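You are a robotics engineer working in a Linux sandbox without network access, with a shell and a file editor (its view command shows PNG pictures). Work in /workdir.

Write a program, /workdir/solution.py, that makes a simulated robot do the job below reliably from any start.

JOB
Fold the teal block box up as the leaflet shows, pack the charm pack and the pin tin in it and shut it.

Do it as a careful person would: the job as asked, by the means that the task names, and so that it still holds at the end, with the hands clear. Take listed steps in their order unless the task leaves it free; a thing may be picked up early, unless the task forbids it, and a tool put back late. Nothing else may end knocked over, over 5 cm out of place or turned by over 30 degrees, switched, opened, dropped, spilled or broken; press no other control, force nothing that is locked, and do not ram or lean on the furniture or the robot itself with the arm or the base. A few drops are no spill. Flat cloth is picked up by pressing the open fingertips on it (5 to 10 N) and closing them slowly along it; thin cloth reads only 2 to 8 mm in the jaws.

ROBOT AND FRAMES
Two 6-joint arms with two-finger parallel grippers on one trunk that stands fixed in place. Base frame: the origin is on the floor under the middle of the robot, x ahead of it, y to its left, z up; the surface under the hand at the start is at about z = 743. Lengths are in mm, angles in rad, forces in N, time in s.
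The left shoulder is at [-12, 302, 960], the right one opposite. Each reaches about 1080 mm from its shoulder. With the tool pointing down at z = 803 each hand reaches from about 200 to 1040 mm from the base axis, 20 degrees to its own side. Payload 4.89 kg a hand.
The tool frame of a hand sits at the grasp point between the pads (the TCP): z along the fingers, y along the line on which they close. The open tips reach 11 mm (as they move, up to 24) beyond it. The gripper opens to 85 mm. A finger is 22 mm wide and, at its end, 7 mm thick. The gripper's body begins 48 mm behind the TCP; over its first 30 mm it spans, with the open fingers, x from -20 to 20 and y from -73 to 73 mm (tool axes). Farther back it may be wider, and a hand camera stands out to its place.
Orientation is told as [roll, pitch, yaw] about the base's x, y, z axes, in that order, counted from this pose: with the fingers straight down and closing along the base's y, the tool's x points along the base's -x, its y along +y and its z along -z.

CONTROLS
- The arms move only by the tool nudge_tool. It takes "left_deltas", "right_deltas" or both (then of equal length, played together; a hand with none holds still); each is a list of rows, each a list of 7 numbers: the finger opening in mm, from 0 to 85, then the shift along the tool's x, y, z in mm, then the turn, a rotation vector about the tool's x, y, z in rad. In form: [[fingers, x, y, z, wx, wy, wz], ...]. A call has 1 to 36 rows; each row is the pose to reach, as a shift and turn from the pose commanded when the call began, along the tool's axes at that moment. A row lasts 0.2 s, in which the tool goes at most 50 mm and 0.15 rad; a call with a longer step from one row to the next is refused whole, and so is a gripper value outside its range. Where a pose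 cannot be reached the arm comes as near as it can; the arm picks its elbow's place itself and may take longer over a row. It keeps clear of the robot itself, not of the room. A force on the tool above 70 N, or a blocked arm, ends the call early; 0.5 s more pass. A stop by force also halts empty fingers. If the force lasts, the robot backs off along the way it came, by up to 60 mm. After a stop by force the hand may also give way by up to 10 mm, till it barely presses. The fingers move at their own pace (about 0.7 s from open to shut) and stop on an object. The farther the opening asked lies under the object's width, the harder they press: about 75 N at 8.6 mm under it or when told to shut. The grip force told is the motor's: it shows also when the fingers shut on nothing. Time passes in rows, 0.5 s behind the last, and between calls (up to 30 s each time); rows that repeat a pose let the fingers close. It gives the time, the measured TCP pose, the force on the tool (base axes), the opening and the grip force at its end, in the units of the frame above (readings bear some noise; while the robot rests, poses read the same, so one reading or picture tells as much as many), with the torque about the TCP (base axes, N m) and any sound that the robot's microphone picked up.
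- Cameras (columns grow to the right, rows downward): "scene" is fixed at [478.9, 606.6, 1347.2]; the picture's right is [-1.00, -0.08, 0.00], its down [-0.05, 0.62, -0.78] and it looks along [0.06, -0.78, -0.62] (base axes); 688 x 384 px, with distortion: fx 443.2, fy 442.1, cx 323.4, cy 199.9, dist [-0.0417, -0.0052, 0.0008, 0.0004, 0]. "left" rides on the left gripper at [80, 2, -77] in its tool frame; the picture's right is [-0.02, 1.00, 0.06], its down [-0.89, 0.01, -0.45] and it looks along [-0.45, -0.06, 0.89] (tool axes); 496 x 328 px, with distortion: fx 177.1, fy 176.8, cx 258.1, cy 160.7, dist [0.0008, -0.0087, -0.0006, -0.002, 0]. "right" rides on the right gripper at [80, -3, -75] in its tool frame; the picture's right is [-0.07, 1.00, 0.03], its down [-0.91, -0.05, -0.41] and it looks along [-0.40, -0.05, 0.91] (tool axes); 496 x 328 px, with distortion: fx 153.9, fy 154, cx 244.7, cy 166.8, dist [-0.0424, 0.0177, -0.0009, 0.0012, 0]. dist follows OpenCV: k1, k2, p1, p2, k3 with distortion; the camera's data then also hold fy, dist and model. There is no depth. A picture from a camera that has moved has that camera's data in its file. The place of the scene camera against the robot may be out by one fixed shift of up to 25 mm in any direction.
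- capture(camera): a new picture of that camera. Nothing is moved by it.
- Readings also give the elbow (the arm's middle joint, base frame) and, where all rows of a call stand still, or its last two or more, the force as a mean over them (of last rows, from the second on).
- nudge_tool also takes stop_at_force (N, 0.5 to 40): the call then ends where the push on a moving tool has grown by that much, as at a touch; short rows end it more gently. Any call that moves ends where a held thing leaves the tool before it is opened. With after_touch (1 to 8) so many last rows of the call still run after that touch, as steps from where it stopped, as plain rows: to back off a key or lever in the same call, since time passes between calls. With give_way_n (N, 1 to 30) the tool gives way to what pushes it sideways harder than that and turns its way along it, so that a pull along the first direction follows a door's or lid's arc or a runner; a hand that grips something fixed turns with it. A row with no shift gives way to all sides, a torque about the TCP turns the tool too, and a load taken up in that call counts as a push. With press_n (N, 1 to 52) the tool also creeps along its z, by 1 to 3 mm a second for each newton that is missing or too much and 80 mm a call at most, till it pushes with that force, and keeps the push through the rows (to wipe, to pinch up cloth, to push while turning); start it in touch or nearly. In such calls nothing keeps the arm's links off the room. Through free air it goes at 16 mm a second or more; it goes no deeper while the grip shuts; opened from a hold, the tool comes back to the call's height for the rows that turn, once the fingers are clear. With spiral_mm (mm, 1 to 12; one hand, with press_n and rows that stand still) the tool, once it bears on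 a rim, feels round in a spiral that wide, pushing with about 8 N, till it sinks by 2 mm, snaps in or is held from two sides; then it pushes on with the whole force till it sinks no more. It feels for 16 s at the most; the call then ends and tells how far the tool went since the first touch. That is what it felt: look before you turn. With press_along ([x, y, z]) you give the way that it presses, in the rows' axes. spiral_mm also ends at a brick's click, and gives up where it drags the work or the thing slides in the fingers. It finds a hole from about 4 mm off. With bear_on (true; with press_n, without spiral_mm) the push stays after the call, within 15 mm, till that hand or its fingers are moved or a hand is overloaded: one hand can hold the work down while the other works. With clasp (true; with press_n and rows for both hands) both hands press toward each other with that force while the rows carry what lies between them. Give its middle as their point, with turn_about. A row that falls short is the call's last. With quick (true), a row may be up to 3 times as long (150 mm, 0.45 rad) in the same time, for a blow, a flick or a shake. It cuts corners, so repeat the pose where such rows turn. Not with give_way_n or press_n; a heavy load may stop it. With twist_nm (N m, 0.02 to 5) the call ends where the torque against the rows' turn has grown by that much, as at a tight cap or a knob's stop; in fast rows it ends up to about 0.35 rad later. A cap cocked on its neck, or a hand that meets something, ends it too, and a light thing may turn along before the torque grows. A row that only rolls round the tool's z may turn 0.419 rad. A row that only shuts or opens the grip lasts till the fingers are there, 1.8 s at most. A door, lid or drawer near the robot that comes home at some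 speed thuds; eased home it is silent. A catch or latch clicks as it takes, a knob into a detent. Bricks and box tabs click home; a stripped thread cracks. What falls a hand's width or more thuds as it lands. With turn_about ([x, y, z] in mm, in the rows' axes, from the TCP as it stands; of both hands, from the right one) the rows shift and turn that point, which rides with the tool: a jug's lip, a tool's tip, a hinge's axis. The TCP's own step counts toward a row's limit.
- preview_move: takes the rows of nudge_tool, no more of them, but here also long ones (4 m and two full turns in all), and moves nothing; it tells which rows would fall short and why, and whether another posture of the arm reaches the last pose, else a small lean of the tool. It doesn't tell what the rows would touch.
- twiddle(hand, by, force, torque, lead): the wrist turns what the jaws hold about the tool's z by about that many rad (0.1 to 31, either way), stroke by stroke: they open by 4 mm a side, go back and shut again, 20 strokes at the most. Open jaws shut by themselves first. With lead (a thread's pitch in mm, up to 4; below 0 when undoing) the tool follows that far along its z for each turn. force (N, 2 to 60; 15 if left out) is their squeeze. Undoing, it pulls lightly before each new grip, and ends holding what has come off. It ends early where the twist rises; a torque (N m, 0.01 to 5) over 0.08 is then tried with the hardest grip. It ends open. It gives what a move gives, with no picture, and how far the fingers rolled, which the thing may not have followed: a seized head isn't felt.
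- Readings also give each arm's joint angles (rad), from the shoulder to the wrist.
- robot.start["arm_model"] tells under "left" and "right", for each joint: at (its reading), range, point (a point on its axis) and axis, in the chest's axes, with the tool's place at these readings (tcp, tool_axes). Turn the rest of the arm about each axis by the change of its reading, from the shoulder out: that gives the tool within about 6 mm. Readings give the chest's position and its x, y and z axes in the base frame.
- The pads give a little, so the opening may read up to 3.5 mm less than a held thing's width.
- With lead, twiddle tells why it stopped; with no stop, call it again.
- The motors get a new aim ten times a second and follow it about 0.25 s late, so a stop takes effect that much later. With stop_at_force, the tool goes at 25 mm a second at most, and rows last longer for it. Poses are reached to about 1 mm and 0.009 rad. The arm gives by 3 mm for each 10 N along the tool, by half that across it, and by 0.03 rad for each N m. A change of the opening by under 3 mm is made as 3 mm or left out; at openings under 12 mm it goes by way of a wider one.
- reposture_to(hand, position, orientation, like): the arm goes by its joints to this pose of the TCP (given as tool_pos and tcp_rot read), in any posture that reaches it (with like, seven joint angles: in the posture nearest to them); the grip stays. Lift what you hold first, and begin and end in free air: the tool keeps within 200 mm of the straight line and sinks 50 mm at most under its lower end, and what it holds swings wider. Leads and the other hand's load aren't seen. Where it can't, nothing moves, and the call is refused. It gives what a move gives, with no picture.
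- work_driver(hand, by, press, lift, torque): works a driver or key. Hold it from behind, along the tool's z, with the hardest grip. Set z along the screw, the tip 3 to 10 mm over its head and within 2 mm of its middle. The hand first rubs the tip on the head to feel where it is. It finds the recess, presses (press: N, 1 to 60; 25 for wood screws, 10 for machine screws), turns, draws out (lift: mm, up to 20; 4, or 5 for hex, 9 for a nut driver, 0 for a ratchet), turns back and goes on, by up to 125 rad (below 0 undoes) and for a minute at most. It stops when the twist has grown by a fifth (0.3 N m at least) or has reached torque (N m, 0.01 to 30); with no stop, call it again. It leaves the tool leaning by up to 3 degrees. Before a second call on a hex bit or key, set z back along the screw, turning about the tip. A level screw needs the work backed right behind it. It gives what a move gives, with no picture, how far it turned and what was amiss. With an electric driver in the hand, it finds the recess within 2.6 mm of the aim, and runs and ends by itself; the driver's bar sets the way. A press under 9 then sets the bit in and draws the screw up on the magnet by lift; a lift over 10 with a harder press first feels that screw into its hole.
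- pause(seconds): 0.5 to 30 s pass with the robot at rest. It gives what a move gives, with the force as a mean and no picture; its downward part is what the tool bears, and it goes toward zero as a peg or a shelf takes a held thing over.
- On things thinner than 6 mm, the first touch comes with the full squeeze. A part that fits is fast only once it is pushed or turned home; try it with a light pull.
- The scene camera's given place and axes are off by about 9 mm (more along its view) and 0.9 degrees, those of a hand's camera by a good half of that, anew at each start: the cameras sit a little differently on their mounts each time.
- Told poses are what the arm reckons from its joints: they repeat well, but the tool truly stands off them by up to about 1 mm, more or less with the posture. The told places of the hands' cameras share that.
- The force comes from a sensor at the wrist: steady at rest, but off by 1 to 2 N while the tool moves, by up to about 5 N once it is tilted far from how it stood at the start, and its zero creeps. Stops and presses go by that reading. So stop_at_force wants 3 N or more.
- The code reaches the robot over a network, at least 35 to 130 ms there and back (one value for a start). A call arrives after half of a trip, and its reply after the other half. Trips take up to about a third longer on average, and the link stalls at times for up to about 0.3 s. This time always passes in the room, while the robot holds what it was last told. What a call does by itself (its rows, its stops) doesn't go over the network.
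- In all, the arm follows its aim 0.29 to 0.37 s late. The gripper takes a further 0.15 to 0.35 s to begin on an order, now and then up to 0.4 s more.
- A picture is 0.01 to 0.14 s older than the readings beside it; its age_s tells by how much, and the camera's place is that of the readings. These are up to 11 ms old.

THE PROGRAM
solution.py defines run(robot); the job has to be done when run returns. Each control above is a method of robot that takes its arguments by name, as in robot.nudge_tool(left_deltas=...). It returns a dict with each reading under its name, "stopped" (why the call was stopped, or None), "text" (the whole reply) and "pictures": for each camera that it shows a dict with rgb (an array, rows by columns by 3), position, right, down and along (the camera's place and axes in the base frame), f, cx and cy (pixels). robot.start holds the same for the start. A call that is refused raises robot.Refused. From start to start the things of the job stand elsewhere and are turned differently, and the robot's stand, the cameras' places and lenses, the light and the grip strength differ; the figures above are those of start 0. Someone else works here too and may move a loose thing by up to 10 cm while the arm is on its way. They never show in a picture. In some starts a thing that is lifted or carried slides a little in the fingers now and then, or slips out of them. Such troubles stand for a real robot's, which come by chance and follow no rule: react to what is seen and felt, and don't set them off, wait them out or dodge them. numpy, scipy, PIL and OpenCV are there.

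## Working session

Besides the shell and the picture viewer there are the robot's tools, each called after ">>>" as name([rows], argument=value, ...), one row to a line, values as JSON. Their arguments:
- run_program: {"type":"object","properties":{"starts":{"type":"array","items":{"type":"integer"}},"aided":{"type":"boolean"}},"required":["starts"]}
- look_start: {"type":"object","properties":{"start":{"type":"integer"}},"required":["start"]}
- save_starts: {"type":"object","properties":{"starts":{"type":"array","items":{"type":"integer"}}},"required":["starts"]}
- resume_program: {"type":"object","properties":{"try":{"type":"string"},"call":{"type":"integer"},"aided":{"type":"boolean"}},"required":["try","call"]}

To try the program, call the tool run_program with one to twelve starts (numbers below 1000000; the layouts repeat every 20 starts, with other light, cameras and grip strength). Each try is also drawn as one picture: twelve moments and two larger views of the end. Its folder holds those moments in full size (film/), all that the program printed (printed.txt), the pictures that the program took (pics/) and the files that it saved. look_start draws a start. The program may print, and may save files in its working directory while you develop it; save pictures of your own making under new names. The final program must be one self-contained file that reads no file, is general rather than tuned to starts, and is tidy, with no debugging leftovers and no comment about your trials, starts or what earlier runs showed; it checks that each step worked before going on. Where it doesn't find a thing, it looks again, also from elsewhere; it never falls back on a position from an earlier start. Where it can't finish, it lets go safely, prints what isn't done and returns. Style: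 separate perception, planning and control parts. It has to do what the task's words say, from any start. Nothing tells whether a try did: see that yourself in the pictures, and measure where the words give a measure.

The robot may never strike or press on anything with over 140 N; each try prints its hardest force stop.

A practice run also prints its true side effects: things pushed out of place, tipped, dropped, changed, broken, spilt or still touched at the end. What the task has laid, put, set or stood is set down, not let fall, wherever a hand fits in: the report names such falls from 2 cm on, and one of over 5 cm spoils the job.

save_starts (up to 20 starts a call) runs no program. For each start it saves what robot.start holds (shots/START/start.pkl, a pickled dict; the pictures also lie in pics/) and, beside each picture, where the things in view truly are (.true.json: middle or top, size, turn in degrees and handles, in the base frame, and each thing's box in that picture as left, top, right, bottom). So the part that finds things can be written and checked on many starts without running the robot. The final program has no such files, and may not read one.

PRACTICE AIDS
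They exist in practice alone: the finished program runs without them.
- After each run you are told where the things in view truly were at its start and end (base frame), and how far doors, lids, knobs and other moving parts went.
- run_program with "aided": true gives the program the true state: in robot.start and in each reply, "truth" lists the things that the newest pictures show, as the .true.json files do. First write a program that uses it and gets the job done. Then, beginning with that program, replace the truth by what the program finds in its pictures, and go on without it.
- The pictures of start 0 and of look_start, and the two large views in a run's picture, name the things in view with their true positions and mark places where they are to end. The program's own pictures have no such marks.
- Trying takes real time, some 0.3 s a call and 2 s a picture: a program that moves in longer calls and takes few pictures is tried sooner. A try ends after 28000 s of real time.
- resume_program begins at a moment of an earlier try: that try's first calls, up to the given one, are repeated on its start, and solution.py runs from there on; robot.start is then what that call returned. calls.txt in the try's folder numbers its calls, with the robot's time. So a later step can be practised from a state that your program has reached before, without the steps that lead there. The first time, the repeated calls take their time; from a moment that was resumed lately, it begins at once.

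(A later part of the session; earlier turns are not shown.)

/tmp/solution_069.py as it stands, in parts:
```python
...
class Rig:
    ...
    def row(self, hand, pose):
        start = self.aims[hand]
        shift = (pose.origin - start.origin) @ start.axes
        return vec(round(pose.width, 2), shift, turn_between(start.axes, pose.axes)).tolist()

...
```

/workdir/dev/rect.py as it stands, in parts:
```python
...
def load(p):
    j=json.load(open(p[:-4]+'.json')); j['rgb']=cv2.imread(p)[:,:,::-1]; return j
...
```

>>> run_program(starts=[501,502,504,505,507,508,509,511,513,514,517,518], aided=false)

```text
start 501: the program ran to its end; ended at 554 s after 358 calls; force stops 0; side effects: none; picture: runs/069_start501/film.png
truly, at the start (base frame, mm): teal block box middle [586.0, -56.0, 751.0], turned 7.0 degrees; charm pack middle [749.0, -337.0, 761.0], turned 18.0 degrees; teal block box inside top [586.0, -54.0, 753.0], turned 7.0 degrees; pin tin middle [604.0, -345.0, 761.0], turned -138.0 degrees; teal block box left front ear middle [492.0, -180.0, 751.0], turned to -0.0 degrees (shut 90.0, open 0.0); teal block box inner wall middle [606.0, -227.0, 751.0], turned to 0.0 degrees (shut 90.0, open 0.0); teal block box back wall middle [573.0, 57.0, 751.0], turned to -0.0 degrees (shut 90.0, open 0.0); teal block box lid middle [560.0, 164.0, 751.0], turned to 0.0 degrees (shut 90.0, open 0.0); teal block box wall top middle [603.0, -198.0, 751.0], turned to -0.0 degrees (shut 90.0, open 0.0); teal block box left lid wing middle [462.0, 156.0, 751.0], turned to 0.0 degrees (shut 90.0, open 0.0); teal block box left back ear middle [465.0, 43.0, 751.0], turned to 0.0 degrees (shut 90.0, open 0.0); teal block box front wall middle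 [599.0, -168.0, 751.0], turned to -0.0 degrees (shut 90.0, open 0.0); teal block box right lid wing middle [656.0, 179.0, 751.0], turned to 0.0 degrees (shut 90.0, open 0.0); teal block box right back ear middle [680.0, 69.0, 751.0], turned to 0.0 degrees (shut 90.0, open 0.0); purple-edged project board middle [636.0, 1.0, 745.0], turned -86.0 degrees; teal block box lid flap middle [547.0, 267.0, 751.0], turned to 0.0 degrees (shut 90.0, open 0.0)
truly, at the end (base frame, mm): teal block box middle [590.0, -59.0, 751.0], turned 6.0 degrees; teal block box wall top middle [599.0, -143.0, 804.0], turned to 93.2 degrees (shut 90.0, open 0.0); teal block box back wall middle [581.0, 27.0, 778.0], turned to 88.5 degrees (shut 90.0, open 0.0); teal block box front wall middle [599.0, -146.0, 778.0], turned to 89.5 degrees (shut 90.0, open 0.0); teal block box left front ear middle [547.0, -148.0, 778.0], turned to 89.6 degrees (shut 90.0, open 0.0); teal block box inner wall middle [598.0, -139.0, 778.0], turned to 86.0 degrees (shut 90.0, open 0.0); teal block box left back ear middle [530.0, 17.0, 778.0], turned to 92.5 degrees (shut 90.0, open 0.0); teal block box lid flap middle [598.0, -135.0, 776.0], turned to 86.1 degrees (shut 90.0, open 0.0); teal block box lid middle [590.0, -53.0, 801.0], turned to 93.8 degrees (shut 90.0, open 0.0); purple-edged project board middle [637.0, 1.0, 745.0], turned -86.0 degrees; teal block box left lid wing middle [516.0, -63.0, 780.0], turned to 96.9 degrees (shut 90.0, open 0.0); teal block box left side middle [509.0, -68.0, 778.0], turned to 89.7 degrees (shut 90.0, open 0.0); teal block box right side middle [671.0, -51.0, 778.0], turned to 89.9 degrees (shut 90.0, open 0.0); block box leaflet middle [945.0, 17.0, 874.0],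 turned -87.0 degrees
truly, parts that move: teal block box left front ear turns from 90 (shut) to 0 (open) degrees: -0 at the start, -78.8 to 166.8 on the way, 89.6 at the end; teal block box inner wall turns from 90 (shut) to 0 (open) degrees: 0 at the start, 0 to 104.7 on the way, 86 at the end; teal block box back wall turns from 90 (shut) to 0 (open) degrees: -0 at the start, -1 to 90.6 on the way, 88.5 at the end; teal block box lid turns from 90 (shut) to 0 (open) degrees: 0 at the start, -1.7 to 93.8 on the way, 93.8 at the end; teal block box wall top turns from 90 (shut) to 0 (open) degrees: -0 at the start, -0 to 93.3 on the way, 93.2 at the end; teal block box left lid wing turns from 90 (shut) to 0 (open) degrees: 0 at the start, 0 to 172 on the way, 96.9 at the end; teal block box left back ear turns from 90 (shut) to 0 (open) degrees: 0 at the start, -78.9 to 169.1 on the way, 92.5 at the end; teal block box front wall turns from 90 (shut) to 0 (open) degrees: -0 at the start, -0 to 90.6 on the way, 89.5 at the end
The box is folded, packed and shut.

start 502: the program ran to its end; ended at 554 s after 349 calls; force stops 0; side effects: none; picture: runs/069_start502/film.png
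truly, at the start (base frame, mm): teal block box middle [627.0, 39.0, 746.0], turned 6.0 degrees; charm pack middle [601.0, -243.0, 754.0], turned -57.0 degrees; teal block box inside top [627.0, 41.0, 748.0], turned 6.0 degrees; pin tin middle [761.0, -264.0, 756.0], turned 27.0 degrees; teal block box left back ear middle [507.0, 139.0, 746.0], turned to 0.0 degrees (shut 90.0, open 0.0); teal block box back wall middle [614.0, 152.0, 746.0], turned to -0.0 degrees (shut 90.0, open 0.0); teal block box left lid wing middle [505.0, 252.0, 746.0], turned to 0.0 degrees (shut 90.0, open 0.0); teal block box left side middle [520.0, 27.0, 746.0], turned to -0.0 degrees (shut 90.0, open 0.0); teal block box lid middle [602.0, 259.0, 746.0], turned to 0.0 degrees (shut 90.0, open 0.0); purple-edged project board middle [629.0, 41.0, 740.0], turned -85.0 degrees; teal block box right back ear middle [722.0, 163.0, 746.0], turned to 0.0 degrees (shut 90.0, open 0.0); teal block box right lid wing middle [699.0, 273.0, 746.0], turned to 0.0 degrees (shut 90.0, open 0.0); teal block box right side middle [735.0, 51.0, 746.0], turned to -0.0 degrees (shut 90.0, open 0.0); teal block box lid flap middle [591.0, 362.0, 746.0], turned to 0.0 degrees (shut 90.0, open 0.0); teal block box left front ear middle [532.0, -85.0, 746.0], turned to -0.0 degrees (shut 90.0, open 0.0); teal block box front wall middle [640.0, -73.0, 746.0], turned to -0.0 degrees (shut 90.0, open 0.0)
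truly, at the end (base frame, mm): teal block box middle [619.0, 20.0, 746.0], turned 5.0 degrees; teal block box wall top middle [627.0, -64.0, 799.0], turned to 93.1 degrees (shut 90.0, open 0.0); teal block box front wall middle [627.0, -67.0, 773.0], turned to 89.5 degrees (shut 90.0, open 0.0); teal block box left front ear middle [575.0, -68.0, 773.0], turned to 89.6 degrees (shut 90.0, open 0.0); teal block box inner wall middle [627.0, -60.0, 773.0], turned to 86.1 degrees (shut 90.0, open 0.0); teal block box lid flap middle [626.0, -55.0, 772.0], turned to 85.9 degrees (shut 90.0, open 0.0); teal block box back wall middle [611.0, 107.0, 773.0], turned to 87.7 degrees (shut 90.0, open 0.0); teal block box left back ear middle [560.0, 98.0, 773.0], turned to 89.5 degrees (shut 90.0, open 0.0); teal block box lid middle [619.0, 27.0, 797.0], turned to 93.9 degrees (shut 90.0, open 0.0); teal block box left lid wing middle [545.0, 17.0, 776.0], turned to 97.2 degrees (shut 90.0, open 0.0); teal block box left side middle [538.0, 12.0, 773.0], turned to 89.9 degrees (shut 90.0, open 0.0); teal block box right side middle [701.0, 27.0, 773.0], turned to 89.9 degrees (shut 90.0, open 0.0); purple-edged project board middle [631.0, 41.0, 740.0], turned -85.0 degrees; block box leaflet middle [921.0, 96.0, 868.0], turned -86.0 degrees
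truly, parts that move: teal block box left back ear turns from 90 (shut) to 0 (open) degrees: 0 at the start, -78.8 to 167.9 on the way, 89.5 at the end; teal block box back wall turns from 90 (shut) to 0 (open) degrees: -0 at the start, -0.3 to 90.5 on the way, 87.7 at the end; teal block box left lid wing turns from 90 (shut) to 0 (open) degrees: 0 at the start, 0 to 172 on the way, 97.2 at the end; teal block box left side turns from 90 (shut) to 0 (open) degrees: -0 at the start, -0 to 162.1 on the way, 89.9 at the end; teal block box lid turns from 90 (shut) to 0 (open) degrees: 0 at the start, -1.8 to 94.3 on the way, 93.9 at the end; teal block box right back ear turns from 90 (shut) to 0 (open) degrees: 0 at the start, -78.9 to 168.5 on the way, 90.6 at the end; teal block box right lid wing turns from 90 (shut) to 0 (open) degrees: 0 at the start, 0 to 172 on the way, 97.1 at the end; teal block box right side turns from 90 (shut) to 0 (open) degrees: -0 at the start, -0 to 161.8 on the way, 89.9 at the end
The box is folded, packed and shut.

start 504: the program ran to its end; ended at 639 s after 435 calls; force stops 0; side effects: none; picture: runs/069_start504/film.png
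truly, at the start (base frame, mm): teal block box middle [724.0, 28.0, 741.0], turned 10.0 degrees; charm pack middle [825.0, -290.0, 749.0], turned -15.0 degrees; teal block box inside top [724.0, 30.0, 742.0], turned 10.0 degrees; pin tin middle [859.0, -159.0, 752.0], turned 29.0 degrees; teal block box left back ear middle [598.0, 119.0, 741.0], turned to 0.0 degrees (shut 90.0, open 0.0); teal block box left lid wing middle [588.0, 232.0, 741.0], turned to 0.0 degrees (shut 90.0, open 0.0); teal block box lid middle [684.0, 246.0, 741.0], turned to 0.0 degrees (shut 90.0, open 0.0); teal block box back wall middle [704.0, 140.0, 741.0], turned to -0.0 degrees (shut 90.0, open 0.0); teal block box left side middle [618.0, 9.0, 741.0], turned to -0.0 degrees (shut 90.0, open 0.0); teal block box lid flap middle [666.0, 347.0, 741.0], turned to 0.0 degrees (shut 90.0, open 0.0); purple-edged project board middle [721.0, 30.0, 735.0], turned -87.0 degrees; teal block box right lid wing middle [780.0, 267.0, 741.0], turned to 0.0 degrees (shut 90.0, open 0.0); teal block box left front ear middle [638.0, -102.0, 741.0], turned to -0.0 degrees (shut 90.0, open 0.0); teal block box right back ear middle [810.0, 158.0, 741.0], turned to 0.0 degrees (shut 90.0, open 0.0); teal block box inner wall middle [755.0, -142.0, 741.0], turned to -0.0 degrees (shut 90.0, open 0.0)
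truly, at the end (base frame, mm): teal block box middle [758.0, -3.0, 741.0], turned -3.0 degrees; teal block box wall top middle [753.0, -87.0, 794.0], turned to 89.9 degrees (shut 90.0, open 0.0); teal block box front wall middle [753.0, -90.0, 768.0], turned to 89.5 degrees (shut 90.0, open 0.0); teal block box left back ear middle [710.0, 83.0, 768.0], turned to 89.6 degrees (shut 90.0, open 0.0); teal block box back wall middle [763.0, 83.0, 768.0], turned to 89.8 degrees (shut 90.0, open 0.0); teal block box inner wall middle [753.0, -83.0, 768.0], turned to 89.3 degrees (shut 90.0, open 0.0); teal block box lid flap middle [753.0, -79.0, 765.0], turned to 87.6 degrees (shut 90.0, open 0.0); teal block box lid middle [758.0, 2.0, 791.0], turned to 92.5 degrees (shut 90.0, open 0.0); teal block box left lid wing middle [683.0, 4.0, 770.0], turned to 96.8 degrees (shut 90.0, open 0.0); purple-edged project board middle [725.0, 31.0, 735.0], turned -87.0 degrees; teal block box left side middle [676.0, 2.0, 768.0], turned to 89.5 degrees (shut 90.0, open 0.0); teal block box right side middle [839.0, -8.0, 768.0], turned to 89.5 degrees (shut 90.0, open 0.0); block box leaflet middle [1047.0, -41.0, 863.0], turned -89.0 degrees
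truly, parts that move: teal block box left back ear turns from 90 (shut) to 0 (open) degrees: 0 at the start, -78.8 to 167.7 on the way, 89.6 at the end; teal block box left lid wing turns from 90 (shut) to 0 (open) degrees: 0 at the start, 0 to 172 on the way, 96.8 at the end; teal block box lid turns from 90 (shut) to 0 (open) degrees: 0 at the start, -1.7 to 92.5 on the way, 92.5 at the end; teal block box back wall turns from 90 (shut) to 0 (open) degrees: -0 at the start, -1.4 to 90.5 on the way, 89.8 at the end; teal block box left side turns from 90 (shut) to 0 (open) degrees: -0 at the start, -0 to 162.1 on the way, 89.5 at the end; teal block box lid flap turns from 90 (shut) to 0 (open) degrees: 0 at the start, 0 to 112.1 on the way, 87.6 at the end; teal block box right lid wing turns from 90 (shut) to 0 (open) degrees: 0 at the start, 0 to 172 on the way, 97.1 at the end; teal block box left front ear turns from 90 (shut) to 0 (open) degrees: -0 at the start, -78.8 to 167.3 on the way, 89.6 at the end
The box is folded, packed and shut.

start 505: the program ran to its end; ended at 565 s after 370 calls; force stops 0; side effects: none; picture: runs/069_start505/film.png
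truly, at the start (base frame, mm): teal block box middle [739.0, -7.0, 753.0], turned 6.0 degrees; charm pack middle [753.0, -314.0, 761.0], turned 137.0 degrees; teal block box inside top [738.0, -6.0, 754.0], turned 6.0 degrees; pin tin middle [672.0, -267.0, 763.0], turned 172.0 degrees; teal block box left back ear middle [620.0, 94.0, 753.0], turned to 0.0 degrees (shut 90.0, open 0.0); teal block box left lid wing middle [619.0, 206.0, 753.0], turned to 0.0 degrees (shut 90.0, open 0.0); teal block box back wall middle [727.0, 105.0, 753.0], turned to -0.0 degrees (shut 90.0, open 0.0); teal block box left side middle [631.0, -18.0, 753.0], turned to -0.0 degrees (shut 90.0, open 0.0); teal block box lid middle [716.0, 213.0, 753.0], turned to 0.0 degrees (shut 90.0, open 0.0); teal block box left front ear middle [642.0, -130.0, 753.0], turned to -0.0 degrees (shut 90.0, open 0.0); purple-edged project board middle [736.0, -5.0, 747.0], turned -85.0 degrees; teal block box lid flap middle [706.0, 316.0, 753.0], turned to 0.0 degrees (shut 90.0, open 0.0); teal block box inner wall middle [756.0, -179.0, 753.0], turned to -0.0 degrees (shut 90.0, open 0.0); teal block box right lid wing middle [813.0, 226.0, 753.0], turned to 0.0 degrees (shut 90.0, open 0.0); teal block box right back ear middle [835.0, 116.0, 753.0], turned to 0.0 degrees (shut 90.0, open 0.0); teal block box wall top middle [753.0, -150.0, 753.0], turned to -0.0 degrees (shut 90.0, open 0.0)
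truly, at the end (base frame, mm): teal block box middle [754.0, -14.0, 753.0], turned -1.0 degrees; teal block box wall top middle [753.0, -98.0, 806.0], turned to 93.4 degrees (shut 90.0, open 0.0); teal block box front wall middle [753.0, -101.0, 779.0], turned to 89.5 degrees (shut 90.0, open 0.0); teal block box inner wall middle [753.0, -94.0, 779.0], turned to 85.9 degrees (shut 90.0, open 0.0); teal block box left back ear middle [702.0, 70.0, 779.0], turned to 89.5 degrees (shut 90.0, open 0.0); teal block box back wall middle [755.0, 73.0, 779.0], turned to 87.8 degrees (shut 90.0, open 0.0); teal block box lid flap middle [753.0, -89.0, 777.0], turned to 85.2 degrees (shut 90.0, open 0.0); teal block box lid middle [754.0, -7.0, 802.0], turned to 94.5 degrees (shut 90.0, open 0.0); teal block box left lid wing middle [679.0, -9.0, 782.0], turned to 96.8 degrees (shut 90.0, open 0.0); teal block box left side middle [672.0, -13.0, 779.0], turned to 89.8 degrees (shut 90.0, open 0.0); teal block box right side middle [835.0, -15.0, 779.0], turned to 89.8 degrees (shut 90.0, open 0.0); purple-edged project board middle [738.0, -5.0, 747.0], turned -85.0 degrees; block box leaflet middle [1084.0, 14.0, 875.0], turned -97.0 degrees
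truly, parts that move: teal block box left back ear turns from 90 (shut) to 0 (open) degrees: 0 at the start, -78.8 to 167.5 on the way, 89.5 at the end; teal block box left lid wing turns from 90 (shut) to 0 (open) degrees: 0 at the start, 0 to 172 on the way, 96.8 at the end; teal block box back wall turns from 90 (shut) to 0 (open) degrees: -0 at the start, -0.2 to 90.5 on the way, 87.8 at the end; teal block box left side turns from 90 (shut) to 0 (open) degrees: -0 at the start, -0 to 162.1 on the way, 89.8 at the end; teal block box lid turns from 90 (shut) to 0 (open) degrees: 0 at the start, -2 to 94.6 on the way, 94.5 at the end; teal block box left front ear turns from 90 (shut) to 0 (open) degrees: -0 at the start, -78.9 to 167.3 on the way, 89.6 at the end; teal block box lid flap turns from 90 (shut) to 0 (open) degrees: 0 at the start, 0 to 110.1 on the way, 85.2 at the end; teal block box inner wall turns from 90 (shut) to 0 (open) degrees: -0 at the start, -0 to 109.6 on the way, 85.9 at the end
The box is folded, packed and shut.

start 507: the program ran to its end; ended at 572 s after 386 calls; force stops 0; side effects: none; picture: runs/069_start507/film.png
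truly, at the start (base frame, mm): teal block box middle [703.0, 215.0, 745.0], turned 55.0 degrees; charm pack middle [824.0, -142.0, 754.0], turned -31.0 degrees; teal block box inside top [702.0, 216.0, 746.0], turned 55.0 degrees; pin tin middle [969.0, 2.0, 756.0], turned 8.0 degrees; teal block box right back ear middle [672.0, 368.0, 745.0], turned to 0.0 degrees (shut 90.0, open 0.0); teal block box right lid wing middle [574.0, 423.0, 745.0], turned to 0.0 degrees (shut 90.0, open 0.0); teal block box right side middle [765.0, 304.0, 745.0], turned to -0.0 degrees (shut 90.0, open 0.0); teal block box back wall middle [610.0, 279.0, 745.0], turned to -0.0 degrees (shut 90.0, open 0.0); teal block box lid middle [521.0, 341.0, 745.0], turned to 0.0 degrees (shut 90.0, open 0.0); purple-edged project board middle [700.0, 218.0, 739.0], turned -51.0 degrees; teal block box left back ear middle [549.0, 190.0, 745.0], turned to 0.0 degrees (shut 90.0, open 0.0); teal block box right front ear middle [857.0, 239.0, 745.0], turned to -0.0 degrees (shut 90.0, open 0.0); teal block box left lid wing middle [463.0, 263.0, 745.0], turned to 0.0 degrees (shut 90.0, open 0.0); teal block box lid flap middle [437.0, 400.0, 745.0], turned to 0.0 degrees (shut 90.0, open 0.0); block box leaflet middle [970.0, 429.0, 867.0], turned -46.0 degrees; teal block box left side middle [641.0, 126.0, 745.0], turned to -0.0 degrees (shut 90.0, open 0.0)
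truly, at the end (base frame, mm): teal block box inside top [710.0, 217.0, 746.0], turned 54.0 degrees; teal block box wall top middle [779.0, 167.0, 797.0], turned to 94.0 degrees (shut 90.0, open 0.0); teal block box back wall middle [641.0, 268.0, 771.0], turned to 87.8 degrees (shut 90.0, open 0.0); teal block box front wall middle [781.0, 165.0, 771.0], turned to 89.5 degrees (shut 90.0, open 0.0); teal block box inner wall middle [776.0, 169.0, 771.0], turned to 85.3 degrees (shut 90.0, open 0.0); teal block box lid flap middle [772.0, 172.0, 769.0], turned to 85.2 degrees (shut 90.0, open 0.0); teal block box lid middle [706.0, 220.0, 794.0], turned to 94.5 degrees (shut 90.0, open 0.0); teal block box left side middle [663.0, 150.0, 771.0], turned to 89.7 degrees (shut 90.0, open 0.0); teal block box left lid wing middle [664.0, 159.0, 774.0], turned to 96.9 degrees (shut 90.0, open 0.0); teal block box right side middle [760.0, 282.0, 771.0], turned to 89.7 degrees (shut 90.0, open 0.0); purple-edged project board middle [702.0, 218.0, 739.0], turned -52.0 degrees; block box leaflet middle [970.0, 429.0, 867.0], turned -46.0 degrees
truly, parts that move: teal block box right back ear turns from 90 (shut) to 0 (open) degrees: 0 at the start, -78.9 to 168.2 on the way, 90.5 at the end; teal block box right lid wing turns from 90 (shut) to 0 (open) degrees: 0 at the start, 0 to 172 on the way, 96.9 at the end; teal block box right side turns from 90 (shut) to 0 (open) degrees: -0 at the start, -0 to 161.8 on the way, 89.7 at the end; teal block box back wall turns from 90 (shut) to 0 (open) degrees: -0 at the start, -3.1 to 90.5 on the way, 87.8 at the end; teal block box lid turns from 90 (shut) to 0 (open) degrees: 0 at the start, -1.6 to 94.5 on the way, 94.5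 at the end; teal block box left back ear turns from 90 (shut) to 0 (open) degrees: 0 at the start, -78.8 to 167.5 on the way, 90 at the end; teal block box right front ear turns from 90 (shut) to 0 (open) degrees: -0 at the start, -78.9 to 166.7 on the way, 89.6 at the end; teal block box left lid wing turns from 90 (shut) to 0 (open) degrees: 0 at the start, 0 to 172 on the way, 96.9 at the end
The box is folded, packed and shut.

start 508: the program ran to its end; ended at 564 s after 354 calls; force stops 0; side effects: none; picture: runs/069_start508/film.png
truly, at the start (base frame, mm): teal block box middle [666.0, 201.0, 756.0], turned -165.0 degrees; charm pack middle [910.0, -82.0, 764.0], turned 135.0 degrees; teal block box inside top [666.0, 200.0, 757.0], turned -165.0 degrees; pin tin middle [915.0, -184.0, 763.0], turned -139.0 degrees; teal block box wall top middle [628.0, 340.0, 756.0], turned to 0.0 degrees (shut 90.0, open 0.0); teal block box front wall middle [636.0, 311.0, 756.0], turned to -0.0 degrees (shut 90.0, open 0.0); teal block box inner wall middle [620.0, 368.0, 756.0], turned to 0.0 degrees (shut 90.0, open 0.0); teal block box right front ear middle [532.0, 282.0, 756.0], turned to -0.0 degrees (shut 90.0, open 0.0); teal block box left front ear middle [740.0, 338.0, 756.0], turned to -0.0 degrees (shut 90.0, open 0.0); teal block box right side middle [561.0, 173.0, 756.0], turned to -0.0 degrees (shut 90.0, open 0.0); teal block box left side middle [770.0, 230.0, 756.0], turned to -0.0 degrees (shut 90.0, open 0.0); purple-edged project board middle [697.0, 138.0, 750.0], turned -57.0 degrees; teal block box back wall middle [695.0, 92.0, 756.0], turned to -0.0 degrees (shut 90.0, open 0.0); block box leaflet middle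 [960.0, 308.0, 878.0], turned -54.0 degrees; teal block box right back ear middle [591.0, 65.0, 756.0], turned to 0.0 degrees (shut 90.0, open 0.0); teal block box left back ear middle [799.0, 121.0, 756.0], turned to 0.0 degrees (shut 90.0, open 0.0)
truly, at the end (base frame, mm): teal block box wall top middle [647.0, 288.0, 809.0], turned to 93.8 degrees (shut 90.0, open 0.0); teal block box right front ear middle [597.0, 273.0, 783.0], turned to 89.6 degrees (shut 90.0, open 0.0); teal block box back wall middle [695.0, 123.0, 783.0], turned to 87.8 degrees (shut 90.0, open 0.0); teal block box front wall middle [647.0, 291.0, 783.0], turned to 89.5 degrees (shut 90.0, open 0.0); teal block box inner wall middle [649.0, 284.0, 782.0], turned to 85.4 degrees (shut 90.0, open 0.0); teal block box lid flap middle [650.0, 280.0, 780.0], turned to 85.2 degrees (shut 90.0, open 0.0); teal block box lid middle [673.0, 201.0, 806.0], turned to 94.5 degrees (shut 90.0, open 0.0); purple-edged project board middle [698.0, 139.0, 750.0], turned -57.0 degrees; teal block box right side middle [592.0, 185.0, 783.0], turned to 89.7 degrees (shut 90.0, open 0.0); teal block box right lid wing middle [601.0, 182.0, 785.0], turned to 97.3 degrees (shut 90.0, open 0.0); teal block box left side middle [749.0, 230.0, 783.0], turned to 89.7 degrees (shut 90.0, open 0.0); block box leaflet middle [960.0, 308.0, 878.0], turned -54.0 degrees
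truly, parts that move: teal block box wall top turns from 90 (shut) to 0 (open) degrees: 0 at the start, 0 to 93.9 on the way, 93.8 at the end; teal block box front wall turns from 90 (shut) to 0 (open) degrees: -0 at the start, -0 to 90.5 on the way, 89.5 at the end; teal block box inner wall turns from 90 (shut) to 0 (open) degrees: 0 at the start, 0 to 107 on the way, 85.4 at the end; teal block box right front ear turns from 90 (shut) to 0 (open) degrees: -0 at the start, -78.9 to 166.7 on the way, 89.6 at the end; teal block box left front ear turns from 90 (shut) to 0 (open) degrees: -0 at the start, -78.9 to 167.2 on the way, 89.6 at the end; teal block box right side turns from 90 (shut) to 0 (open) degrees: -0 at the start, -0 to 162.1 on the way, 89.7 at the end; teal block box left side turns from 90 (shut) to 0 (open) degrees: -0 at the start, -0 to 161.6 on the way, 89.7 at the end; teal block box back wall turns from 90 (shut) to 0 (open) degrees: -0 at the start, -0.2 to 90.5 on the way, 87.8 at the end
The box is folded, packed and shut.

start 509: the program ran to its end; ended at 548 s after 359 calls; force stops 0; side effects: none; picture: runs/069_start509/film.png
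truly, at the start (base frame, mm): teal block box middle [453.0, -28.0, 744.0], turned 19.0 degrees; charm pack middle [459.0, -380.0, 753.0], turned 66.0 degrees; teal block box inside top [453.0, -27.0, 746.0], turned 19.0 degrees; pin tin middle [341.0, -381.0, 755.0], turned 85.0 degrees; teal block box right side middle [556.0, 6.0, 744.0], turned to -0.0 degrees (shut 90.0, open 0.0); teal block box right front ear middle [592.0, -100.0, 744.0], turned to -0.0 degrees (shut 90.0, open 0.0); teal block box right back ear middle [519.0, 113.0, 744.0], turned to 0.0 degrees (shut 90.0, open 0.0); purple-edged project board middle [455.0, -23.0, 738.0], turned -90.0 degrees; block box leaflet middle [779.0, -117.0, 866.0], turned -95.0 degrees; teal block box front wall middle [489.0, -136.0, 744.0], turned to -0.0 degrees (shut 90.0, open 0.0); teal block box back wall middle [417.0, 79.0, 744.0], turned to -0.0 degrees (shut 90.0, open 0.0); teal block box wall top middle [499.0, -164.0, 744.0], turned to -0.0 degrees (shut 90.0, open 0.0); teal block box inner wall middle [508.0, -192.0, 744.0], turned to -0.0 degrees (shut 90.0, open 0.0); teal block box left side middle [351.0, -63.0, 744.0], turned to -0.0 degrees (shut 90.0, open 0.0); teal block box right lid wing middle [474.0, 216.0, 744.0], turned to 0.0 degrees (shut 90.0, open 0.0); teal block box left front ear middle [387.0, -170.0, 744.0], turned to -0.0 degrees (shut 90.0, open 0.0)
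truly, at the end (base frame, mm): teal block box wall top middle [472.0, -117.0, 797.0], turned to 93.3 degrees (shut 90.0, open 0.0); teal block box back wall middle [424.0, 47.0, 771.0], turned to 87.8 degrees (shut 90.0, open 0.0); teal block box front wall middle [473.0, -120.0, 771.0], turned to 89.5 degrees (shut 90.0, open 0.0); teal block box inner wall middle [471.0, -113.0, 771.0], turned to 85.9 degrees (shut 90.0, open 0.0); teal block box lid flap middle [470.0, -109.0, 769.0], turned to 85.2 degrees (shut 90.0, open 0.0); teal block box lid middle [446.0, -30.0, 794.0], turned to 94.5 degrees (shut 90.0, open 0.0); teal block box left side middle [370.0, -60.0, 771.0], turned to 90.0 degrees (shut 90.0, open 0.0); teal block box left lid wing middle [375.0, -54.0, 773.0], turned to 96.0 degrees (shut 90.0, open 0.0); teal block box right side middle [527.0, -14.0, 771.0], turned to 89.9 degrees (shut 90.0, open 0.0); purple-edged project board middle [455.0, -26.0, 738.0], turned -90.0 degrees; block box leaflet middle [779.0, -117.0, 866.0], turned -95.0 degrees
truly, parts that move: teal block box right side turns from 90 (shut) to 0 (open) degrees: -0 at the start, -0 to 162 on the way, 89.9 at the end; teal block box right front ear turns from 90 (shut) to 0 (open) degrees: -0 at the start, -78.9 to 167.3 on the way, 89.6 at the end; teal block box right back ear turns from 90 (shut) to 0 (open) degrees: 0 at the start, -78.9 to 167.6 on the way, 89.5 at the end; teal block box front wall turns from 90 (shut) to 0 (open) degrees: -0 at the start, -0 to 90.2 on the way, 89.5 at the end; teal block box back wall turns from 90 (shut) to 0 (open) degrees: -0 at the start, -0.7 to 90.5 on the way, 87.8 at the end; teal block box wall top turns from 90 (shut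) to 0 (open) degrees: -0 at the start, -0.2 to 96.4 on the way, 93.3 at the end; teal block box inner wall turns from 90 (shut) to 0 (open) degrees: -0 at the start, -0 to 109 on the way, 85.9 at the end; teal block box left side turns from 90 (shut) to 0 (open) degrees: -0 at the start, -0 to 162.2 on the way, 90 at the end
The box is folded, packed and shut.

start 511: the program ran to its end; ended at 666 s after 466 calls; force stops 0; side effects: none; picture: runs/069_start511/film.png
truly, at the start (base frame, mm): teal block box middle [507.0, 154.0, 746.0], turned -3.0 degrees; charm pack middle [487.0, -188.0, 755.0], turned 178.0 degrees; teal block box inside top [507.0, 156.0, 747.0], turned -3.0 degrees; pin tin middle [685.0, -144.0, 755.0], turned 133.0 degrees; block box leaflet middle [788.0, 259.0, 868.0], turned -79.0 degrees; teal block box right back ear middle [621.0, 261.0, 746.0], turned to 0.0 degrees (shut 90.0, open 0.0); teal block box right lid wing middle [617.0, 374.0, 746.0], turned to 0.0 degrees (shut 90.0, open 0.0); teal block box back wall middle [513.0, 267.0, 746.0], turned to -0.0 degrees (shut 90.0, open 0.0); teal block box right side middle [615.0, 149.0, 746.0], turned to -0.0 degrees (shut 90.0, open 0.0); teal block box lid middle [519.0, 375.0, 746.0], turned to 0.0 degrees (shut 90.0, open 0.0); purple-edged project board middle [508.0, 158.0, 740.0], turned -74.0 degrees; teal block box left back ear middle [405.0, 272.0, 746.0], turned to 0.0 degrees (shut 90.0, open 0.0); teal block box right front ear middle [609.0, 36.0, 746.0], turned to -0.0 degrees (shut 90.0, open 0.0); teal block box lid flap middle [525.0, 478.0, 746.0], turned to 0.0 degrees (shut 90.0, open 0.0); teal block box left lid wing middle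 [422.0, 384.0, 746.0], turned to 0.0 degrees (shut 90.0, open 0.0); teal block box left side middle [399.0, 160.0, 746.0], turned to -0.0 degrees (shut 90.0, open 0.0)
truly, at the end (base frame, mm): teal block box wall top middle [510.0, 73.0, 799.0], turned to 91.5 degrees (shut 90.0, open 0.0); teal block box front wall middle [510.0, 70.0, 773.0], turned to 89.5 degrees (shut 90.0, open 0.0); teal block box inner wall middle [510.0, 77.0, 773.0], turned to 87.7 degrees (shut 90.0, open 0.0); teal block box back wall middle [520.0, 244.0, 773.0], turned to 89.1 degrees (shut 90.0, open 0.0); teal block box lid middle [515.0, 163.0, 796.0], turned to 93.2 degrees (shut 90.0, open 0.0); teal block box left lid wing middle [441.0, 165.0, 775.0], turned to 97.3 degrees (shut 90.0, open 0.0); teal block box left side middle [433.0, 162.0, 773.0], turned to 89.8 degrees (shut 90.0, open 0.0); teal block box right side middle [596.0, 152.0, 773.0], turned to 89.5 degrees (shut 90.0, open 0.0); purple-edged project board middle [510.0, 159.0, 740.0], turned -74.0 degrees; block box leaflet middle [792.0, 260.0, 868.0], turned -79.0 degrees
truly, parts that move: teal block box right back ear turns from 90 (shut) to 0 (open) degrees: 0 at the start, -78.9 to 167.1 on the way, 89.6 at the end; teal block box right lid wing turns from 90 (shut) to 0 (open) degrees: 0 at the start, 0 to 172 on the way, 97.3 at the end; teal block box back wall turns from 90 (shut) to 0 (open) degrees: -0 at the start, -0 to 90.5 on the way, 89.1 at the end; teal block box right side turns from 90 (shut) to 0 (open) degrees: -0 at the start, -0 to 161.8 on the way, 89.5 at the end; teal block box lid turns from 90 (shut) to 0 (open) degrees: 0 at the start, -1.7 to 93.2 on the way, 93.2 at the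 end; teal block box left back ear turns from 90 (shut) to 0 (open) degrees: 0 at the start, -78.8 to 167.4 on the way, 97.2 at the end; teal block box right front ear turns from 90 (shut) to 0 (open) degrees: -0 at the start, -78.9 to 167.6 on the way, 89.6 at the end; teal block box lid flap turns from 90 (shut) to 0 (open) degrees: 0 at the start, 0 to 111 on the way, 86.8 at the end
The box is folded, packed and shut.

start 513: the program ran to its end; ended at 577 s after 372 calls; force stops 0; side effects: none; picture: runs/069_start513/film.png
truly, at the start (base frame, mm): teal block box middle [735.0, 121.0, 754.0], turned 32.0 degrees; charm pack middle [946.0, -62.0, 762.0], turned 9.0 degrees; teal block box inside top [734.0, 123.0, 756.0], turned 32.0 degrees; pin tin middle [1020.0, -8.0, 765.0], turned -93.0 degrees; teal block box left lid wing middle [534.0, 261.0, 754.0], turned to 0.0 degrees (shut 90.0, open 0.0); teal block box lid middle [619.0, 309.0, 754.0], turned to 0.0 degrees (shut 90.0, open 0.0); teal block box left back ear middle [584.0, 160.0, 754.0], turned to 0.0 degrees (shut 90.0, open 0.0); teal block box back wall middle [675.0, 218.0, 754.0], turned to -0.0 degrees (shut 90.0, open 0.0); teal block box lid flap middle [564.0, 397.0, 754.0], turned to 0.0 degrees (shut 90.0, open 0.0); teal block box right lid wing middle [700.0, 364.0, 754.0], turned to 0.0 degrees (shut 90.0, open 0.0); purple-edged project board middle [728.0, 178.0, 748.0], turned -53.0 degrees; teal block box right back ear middle [768.0, 274.0, 754.0], turned to 0.0 degrees (shut 90.0, open 0.0); teal block box left side middle [643.0, 64.0, 754.0], turned to -0.0 degrees (shut 90.0, open 0.0); teal block box left front ear middle [703.0, -31.0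, 754.0], turned to -0.0 degrees (shut 90.0, open 0.0); teal block box right side middle [827.0, 178.0, 754.0], turned to -0.0 degrees (shut 90.0, open 0.0); teal block box inner wall middle [826.0, -25.0, 754.0], turned to 0.0 degrees (shut 90.0, open 0.0)
truly, at the end (base frame, mm): teal block box middle [737.0, 112.0, 754.0], turned 28.0 degrees; teal block box inside top [736.0, 114.0, 756.0], turned 28.0 degrees; teal block box wall top middle [776.0, 38.0, 807.0], turned to 93.5 degrees (shut 90.0, open 0.0); teal block box front wall middle [777.0, 36.0, 781.0], turned to 89.5 degrees (shut 90.0, open 0.0); teal block box left back ear middle [652.0, 162.0, 781.0], turned to 89.5 degrees (shut 90.0, open 0.0); teal block box inner wall middle [774.0, 42.0, 781.0], turned to 85.8 degrees (shut 90.0, open 0.0); teal block box back wall middle [696.0, 190.0, 781.0], turned to 87.8 degrees (shut 90.0, open 0.0); teal block box lid flap middle [772.0, 46.0, 779.0], turned to 85.2 degrees (shut 90.0, open 0.0); teal block box lid middle [734.0, 119.0, 804.0], turned to 94.5 degrees (shut 90.0, open 0.0); teal block box left lid wing middle [669.0, 82.0, 783.0], turned to 96.0 degrees (shut 90.0, open 0.0); purple-edged project board middle [729.0, 179.0, 748.0], turned -53.0 degrees; teal block box left side middle [665.0, 75.0, 781.0], turned to 89.8 degrees (shut 90.0, open 0.0); teal block box right side middle [809.0, 150.0, 781.0], turned to 89.8 degrees (shut 90.0, open 0.0); block box leaflet middle [1054.0, 272.0, 877.0], turned -52.0 degrees
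truly, parts that move: teal block box left lid wing turns from 90 (shut) to 0 (open) degrees: 0 at the start, 0 to 172 on the way, 96 at the end; teal block box lid turns from 90 (shut) to 0 (open) degrees: 0 at the start, -1.6 to 94.6 on the way, 94.5 at the end; teal block box left back ear turns from 90 (shut) to 0 (open) degrees: 0 at the start, -78.8 to 167.8 on the way, 89.5 at the end; teal block box back wall turns from 90 (shut) to 0 (open) degrees: -0 at the start, -2 to 90.5 on the way, 87.8 at the end; teal block box lid flap turns from 90 (shut) to 0 (open) degrees: 0 at the start, 0 to 106.8 on the way, 85.2 at the end; teal block box right lid wing turns from 90 (shut) to 0 (open) degrees: 0 at the start, 0 to 172 on the way, 95.9 at the end; teal block box right back ear turns from 90 (shut) to 0 (open) degrees: 0 at the start, -78.9 to 167.7 on the way, 90 at the end; teal block box left side turns from 90 (shut) to 0 (open) degrees: -0 at the start, -0 to 162.1 on the way, 89.8 at the end
The box is folded, packed and shut.

start 514: the program ran to its end; ended at 529 s after 355 calls; force stops 0; side effects: none; picture: runs/069_start514/film.png
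truly, at the start (base frame, mm): teal block box middle [426.0, -60.0, 759.0], turned 1.0 degrees; charm pack middle [429.0, -353.0, 769.0], turned 68.0 degrees; teal block box inside top [426.0, -58.0, 761.0], turned 1.0 degrees; pin tin middle [521.0, -287.0, 770.0], turned -135.0 degrees; teal block box right side middle [534.0, -57.0, 759.0], turned to -0.0 degrees (shut 90.0, open 0.0); teal block box right back ear middle [531.0, 55.0, 759.0], turned to 0.0 degrees (shut 90.0, open 0.0); purple-edged project board middle [489.0, -42.0, 753.0], turned -86.0 degrees; teal block box back wall middle [423.0, 54.0, 759.0], turned to -0.0 degrees (shut 90.0, open 0.0); teal block box inner wall middle [430.0, -232.0, 759.0], turned to 0.0 degrees (shut 90.0, open 0.0); teal block box right front ear middle [536.0, -170.0, 759.0], turned to -0.0 degrees (shut 90.0, open 0.0); teal block box right lid wing middle [518.0, 167.0, 759.0], turned to 0.0 degrees (shut 90.0, open 0.0); teal block box wall top middle [429.0, -203.0, 759.0], turned to -0.0 degrees (shut 90.0, open 0.0); block box leaflet middle [823.0, -93.0, 882.0], turned -86.0 degrees; teal block box front wall middle [428.0, -173.0, 759.0], turned to -0.0 degrees (shut 90.0, open 0.0); teal block box lid middle [421.0, 162.0, 759.0], turned to 0.0 degrees (shut 90.0, open 0.0); teal block box left side middle [318.0, -62.0, 759.0], turned to -0.0 degrees (shut 90.0, open 0.0)
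truly, at the end (base frame, mm): teal block box middle [421.0, -69.0, 759.0], turned 1.0 degrees; teal block box inside top [421.0, -67.0, 761.0], turned 1.0 degrees; teal block box wall top middle [423.0, -153.0, 812.0], turned to 93.4 degrees (shut 90.0, open 0.0); teal block box front wall middle [423.0, -156.0, 786.0], turned to 89.5 degrees (shut 90.0, open 0.0); teal block box back wall middle [420.0, 19.0, 786.0], turned to 87.8 degrees (shut 90.0, open 0.0); teal block box left back ear middle [368.0, 13.0, 786.0], turned to 89.5 degrees (shut 90.0, open 0.0); teal block box inner wall middle [423.0, -149.0, 786.0], turned to 85.8 degrees (shut 90.0, open 0.0); teal block box left front ear middle [371.0, -153.0, 786.0], turned to 89.6 degrees (shut 90.0, open 0.0); teal block box lid flap middle [423.0, -144.0, 784.0], turned to 85.2 degrees (shut 90.0, open 0.0); teal block box lid middle [421.0, -62.0, 809.0], turned to 94.5 degrees (shut 90.0, open 0.0); teal block box left lid wing middle [347.0, -66.0, 789.0], turned to 96.5 degrees (shut 90.0, open 0.0); teal block box left side middle [340.0, -71.0, 786.0], turned to 89.8 degrees (shut 90.0, open 0.0); teal block box right side middle [503.0, -67.0, 786.0], turned to 89.8 degrees (shut 90.0, open 0.0); purple-edged project board middle [491.0, -42.0, 753.0], turned -86.0 degrees; block box leaflet middle [823.0, -93.0, 882.0], turned -86.0 degrees
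truly, parts that move: teal block box right side turns from 90 (shut) to 0 (open) degrees: -0 at the start, -0 to 161.9 on the way, 89.8 at the end; teal block box right back ear turns from 90 (shut) to 0 (open) degrees: 0 at the start, -78.9 to 167.9 on the way, 97.2 at the end; teal block box back wall turns from 90 (shut) to 0 (open) degrees: -0 at the start, -0.6 to 90.5 on the way, 87.8 at the end; teal block box inner wall turns from 90 (shut) to 0 (open) degrees: 0 at the start, 0 to 110.3 on the way, 85.8 at the end; teal block box right front ear turns from 90 (shut) to 0 (open) degrees: -0 at the start, -78.9 to 166.6 on the way, 89.6 at the end; teal block box right lid wing turns from 90 (shut) to 0 (open) degrees: 0 at the start, 0 to 172 on the way, 96.5 at the end; teal block box wall top turns from 90 (shut) to 0 (open) degrees: -0 at the start, -0 to 95.1 on the way, 93.4 at the end; teal block box front wall turns from 90 (shut) to 0 (open) degrees: -0 at the start, -0 to 90.4 on the way, 89.5 at the end
The box is folded, packed and shut.

start 517: the program ran to its end; ended at 560 s after 356 calls; force stops 0; side effects: none; picture: runs/069_start517/film.png
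truly, at the start (base frame, mm): teal block box middle [711.0, 67.0, 756.0], turned 11.0 degrees; charm pack middle [645.0, -234.0, 764.0], turned 23.0 degrees; teal block box inside top [711.0, 68.0, 758.0], turned 11.0 degrees; pin tin middle [887.0, -229.0, 767.0], turned 116.0 degrees; teal block box left front ear middle [627.0, -65.0, 756.0], turned to -0.0 degrees (shut 90.0, open 0.0); teal block box inner wall middle [745.0, -103.0, 756.0], turned to -0.0 degrees (shut 90.0, open 0.0); teal block box left lid wing middle [572.0, 268.0, 756.0], turned to 0.0 degrees (shut 90.0, open 0.0); teal block box left back ear middle [584.0, 156.0, 756.0], turned to 0.0 degrees (shut 90.0, open 0.0); teal block box wall top middle [739.0, -74.0, 756.0], turned to -0.0 degrees (shut 90.0, open 0.0); teal block box lid middle [669.0, 284.0, 756.0], turned to 0.0 degrees (shut 90.0, open 0.0); teal block box back wall middle [690.0, 178.0, 756.0], turned to -0.0 degrees (shut 90.0, open 0.0); teal block box front wall middle [733.0, -45.0, 756.0], turned to -0.0 degrees (shut 90.0, open 0.0); teal block box lid flap middle [649.0, 385.0, 756.0], turned to 0.0 degrees (shut 90.0, open 0.0); teal block box left side middle [605.0, 46.0, 756.0], turned to -0.0 degrees (shut 90.0, open 0.0); teal block box right lid wing middle [764.0, 306.0, 756.0], turned to 0.0 degrees (shut 90.0, open 0.0); teal block box right back ear middle [796.0, 198.0, 756.0], turned to 0.0 degrees (shut 90.0, open 0.0)
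truly, at the end (base frame, mm): teal block box middle [720.0, 66.0, 756.0], turned 10.0 degrees; teal block box wall top middle [734.0, -16.0, 809.0], turned to 90.8 degrees (shut 90.0, open 0.0); teal block box front wall middle [735.0, -20.0, 783.0], turned to 89.5 degrees (shut 90.0, open 0.0); teal block box back wall middle [704.0, 152.0, 783.0], turned to 87.9 degrees (shut 90.0, open 0.0); teal block box inner wall middle [734.0, -13.0, 783.0], turned to 88.4 degrees (shut 90.0, open 0.0); teal block box left back ear middle [654.0, 138.0, 783.0], turned to 91.0 degrees (shut 90.0, open 0.0); teal block box lid flap middle [733.0, -8.0, 780.0], turned to 85.4 degrees (shut 90.0, open 0.0); teal block box lid middle [719.0, 73.0, 806.0], turned to 94.4 degrees (shut 90.0, open 0.0); teal block box left lid wing middle [646.0, 57.0, 785.0], turned to 97.0 degrees (shut 90.0, open 0.0); teal block box left side middle [639.0, 52.0, 783.0], turned to 89.7 degrees (shut 90.0, open 0.0); teal block box right side middle [800.0, 80.0, 783.0], turned to 89.7 degrees (shut 90.0, open 0.0); purple-edged project board middle [712.0, 66.0, 750.0], turned -78.0 degrees; block box leaflet middle [1017.0, 104.0, 878.0], turned -81.0 degrees
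truly, parts that move: teal block box left front ear turns from 90 (shut) to 0 (open) degrees: -0 at the start, -78.8 to 167.5 on the way, 89.6 at the end; teal block box inner wall turns from 90 (shut) to 0 (open) degrees: -0 at the start, -0 to 109.6 on the way, 88.4 at the end; teal block box left lid wing turns from 90 (shut) to 0 (open) degrees: 0 at the start, 0 to 172 on the way, 97 at the end; teal block box left back ear turns from 90 (shut) to 0 (open) degrees: 0 at the start, -78.9 to 166.9 on the way, 91 at the end; teal block box wall top turns from 90 (shut) to 0 (open) degrees: -0 at the start, -0 to 91 on the way, 90.8 at the end; teal block box lid turns from 90 (shut) to 0 (open) degrees: 0 at the start, -1.6 to 94.5 on the way, 94.4 at the end; teal block box back wall turns from 90 (shut) to 0 (open) degrees: -0 at the start, -0.3 to 90.5 on the way, 87.9 at the end; teal block box front wall turns from 90 (shut) to 0 (open) degrees: -0 at the start, -0 to 90.5 on the way, 89.5 at the end
The box is folded, packed and shut.

start 518: the program ran to its end; ended at 556 s after 362 calls; force stops 0; side effects: none; picture: runs/069_start518/film.png
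truly, at the start (base frame, mm): teal block box middle [414.0, -5.0, 743.0], turned 4.0 degrees; charm pack middle [530.0, -295.0, 751.0], turned 136.0 degrees; teal block box inside top [414.0, -3.0, 744.0], turned 4.0 degrees; pin tin middle [433.0, -376.0, 754.0], turned 146.0 degrees; teal block box right side middle [522.0, 3.0, 743.0], turned to -0.0 degrees (shut 90.0, open 0.0); block box leaflet middle [724.0, -108.0, 865.0], turned -99.0 degrees; teal block box right front ear middle [530.0, -110.0, 743.0], turned to -0.0 degrees (shut 90.0, open 0.0); teal block box right back ear middle [514.0, 115.0, 743.0], turned to 0.0 degrees (shut 90.0, open 0.0); purple-edged project board middle [413.0, -7.0, 737.0], turned -93.0 degrees; teal block box front wall middle [422.0, -118.0, 743.0], turned to -0.0 degrees (shut 90.0, open 0.0); teal block box wall top middle [424.0, -148.0, 743.0], turned to -0.0 degrees (shut 90.0, open 0.0); teal block box back wall middle [406.0, 108.0, 743.0], turned to -0.0 degrees (shut 90.0, open 0.0); teal block box inner wall middle [426.0, -177.0, 743.0], turned to -0.0 degrees (shut 90.0, open 0.0); teal block box right lid wing middle [496.0, 226.0, 743.0], turned to 0.0 degrees (shut 90.0, open 0.0); teal block box left side middle [306.0, -12.0, 743.0], turned to -0.0 degrees (shut 90.0, open 0.0); teal block box left front ear middle [314.0, -125.0, 743.0], turned to -0.0 degrees (shut 90.0, open 0.0)
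truly, at the end (base frame, mm): teal block box middle [416.0, -9.0, 743.0], turned 4.0 degrees; teal block box wall top middle [422.0, -92.0, 796.0], turned to 91.2 degrees (shut 90.0, open 0.0); teal block box back wall middle [410.0, 79.0, 769.0], turned to 87.8 degrees (shut 90.0, open 0.0); teal block box left front ear middle [369.0, -95.0, 769.0], turned to 89.6 degrees (shut 90.0, open 0.0); teal block box front wall middle [422.0, -95.0, 769.0], turned to 89.5 degrees (shut 90.0, open 0.0); teal block box inner wall middle [421.0, -88.0, 769.0], turned to 88.0 degrees (shut 90.0, open 0.0); teal block box lid flap middle [421.0, -84.0, 767.0], turned to 85.2 degrees (shut 90.0, open 0.0); teal block box left back ear middle [359.0, 71.0, 769.0], turned to 89.5 degrees (shut 90.0, open 0.0); teal block box lid middle [416.0, -2.0, 792.0], turned to 94.5 degrees (shut 90.0, open 0.0); teal block box left side middle [335.0, -14.0, 769.0], turned to 89.7 degrees (shut 90.0, open 0.0); teal block box left lid wing middle [341.0, -9.0, 772.0], turned to 96.2 degrees (shut 90.0, open 0.0); teal block box right side middle [498.0, -3.0, 769.0], turned to 89.7 degrees (shut 90.0, open 0.0); purple-edged project board middle [414.0, -7.0, 737.0], turned -93.0 degrees; block box leaflet middle [724.0, -108.0, 865.0], turned -99.0 degrees
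truly, parts that move: teal block box right side turns from 90 (shut) to 0 (open) degrees: -0 at the start, -0 to 161.7 on the way, 89.7 at the end; teal block box right front ear turns from 90 (shut) to 0 (open) degrees: -0 at the start, -78.9 to 171.6 on the way, 89.6 at the end; teal block box right back ear turns from 90 (shut) to 0 (open) degrees: 0 at the start, -78.9 to 169.6 on the way, 92.1 at the end; teal block box front wall turns from 90 (shut) to 0 (open) degrees: -0 at the start, -0 to 90.5 on the way, 89.5 at the end; teal block box wall top turns from 90 (shut) to 0 (open) degrees: -0 at the start, -0 to 91.4 on the way, 91.2 at the end; teal block box back wall turns from 90 (shut) to 0 (open) degrees: -0 at the start, -0.8 to 90.5 on the way, 87.8 at the end; teal block box inner wall turns from 90 (shut) to 0 (open) degrees: -0 at the start, -0 to 110.3 on the way, 88 at the end; teal block box right lid wing turns from 90 (shut) to 0 (open) degrees: 0 at the start, 0 to 172 on the way, 96 at the end
The box is folded, packed and shut.
```

```bash
cd /workdir; head -3 runs/069_start511/calls.txt | cut -c1-250; for s in 504 511; do echo == $s; grep -v capture runs/069_start$s/calls.txt | grep -i -E "stop|click|thud" | grep -v "as much as" | cut -c1-200 | head -8; done; grep -l -i thud runs/069*/calls.txt; cat > /tmp/ins.py <<'EOF'
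import glob,json,re,numpy as np,cv2,sys
C={501:(590,-59,751),502:(619,20,746),504:(758,-3,741),505:(754,-14,753),507:(710,217,746),508:(671,207,756),509:(448,-37,744),511:(515,157,746),513:(737,112,754),514:(421,-69,759),517:(720,66,756),518:(416,-9,743)}
out=[]
for s,c0 in C.items():
    js=sorted(glob.glob(f'runs/069_start{s}/pics/*scene.json')); row=[]
    for j in (js[-3],js[-1]):
        c=json.load(open(j)); q=(np.array(c0)+(0,0,25)-c['position'])@np.array([c['right'],c['down'],c['along']]).T
        r=int(150*c['f']/q[2]); im=cv2.getRectSubPix(cv2.imread(j[:-5]+'.png'),(2*r,2*r),(c['f']*q[0]/q[2]+c['cx'],c['f']*q[1]/q[2]+c['cy']))
        row.append(cv2.resize(im,(170,170),interpolation=cv2.INTER_CUBIC))
    im=np.hstack(row); cv2.putText(im,str(s),(2,14),0,.5,(0,0,255),2); out.append(im)
cv2.imwrite('/tmp/ins.png',np.vstack([np.hstack(out[i:i+3]) for i in range(0,12,3)]))
EOF
python3 /tmp/ins.py
```

```text
1 0.1 s capture
2 0.2 s capture
3 0.3 s capture
== 504
== 511
```

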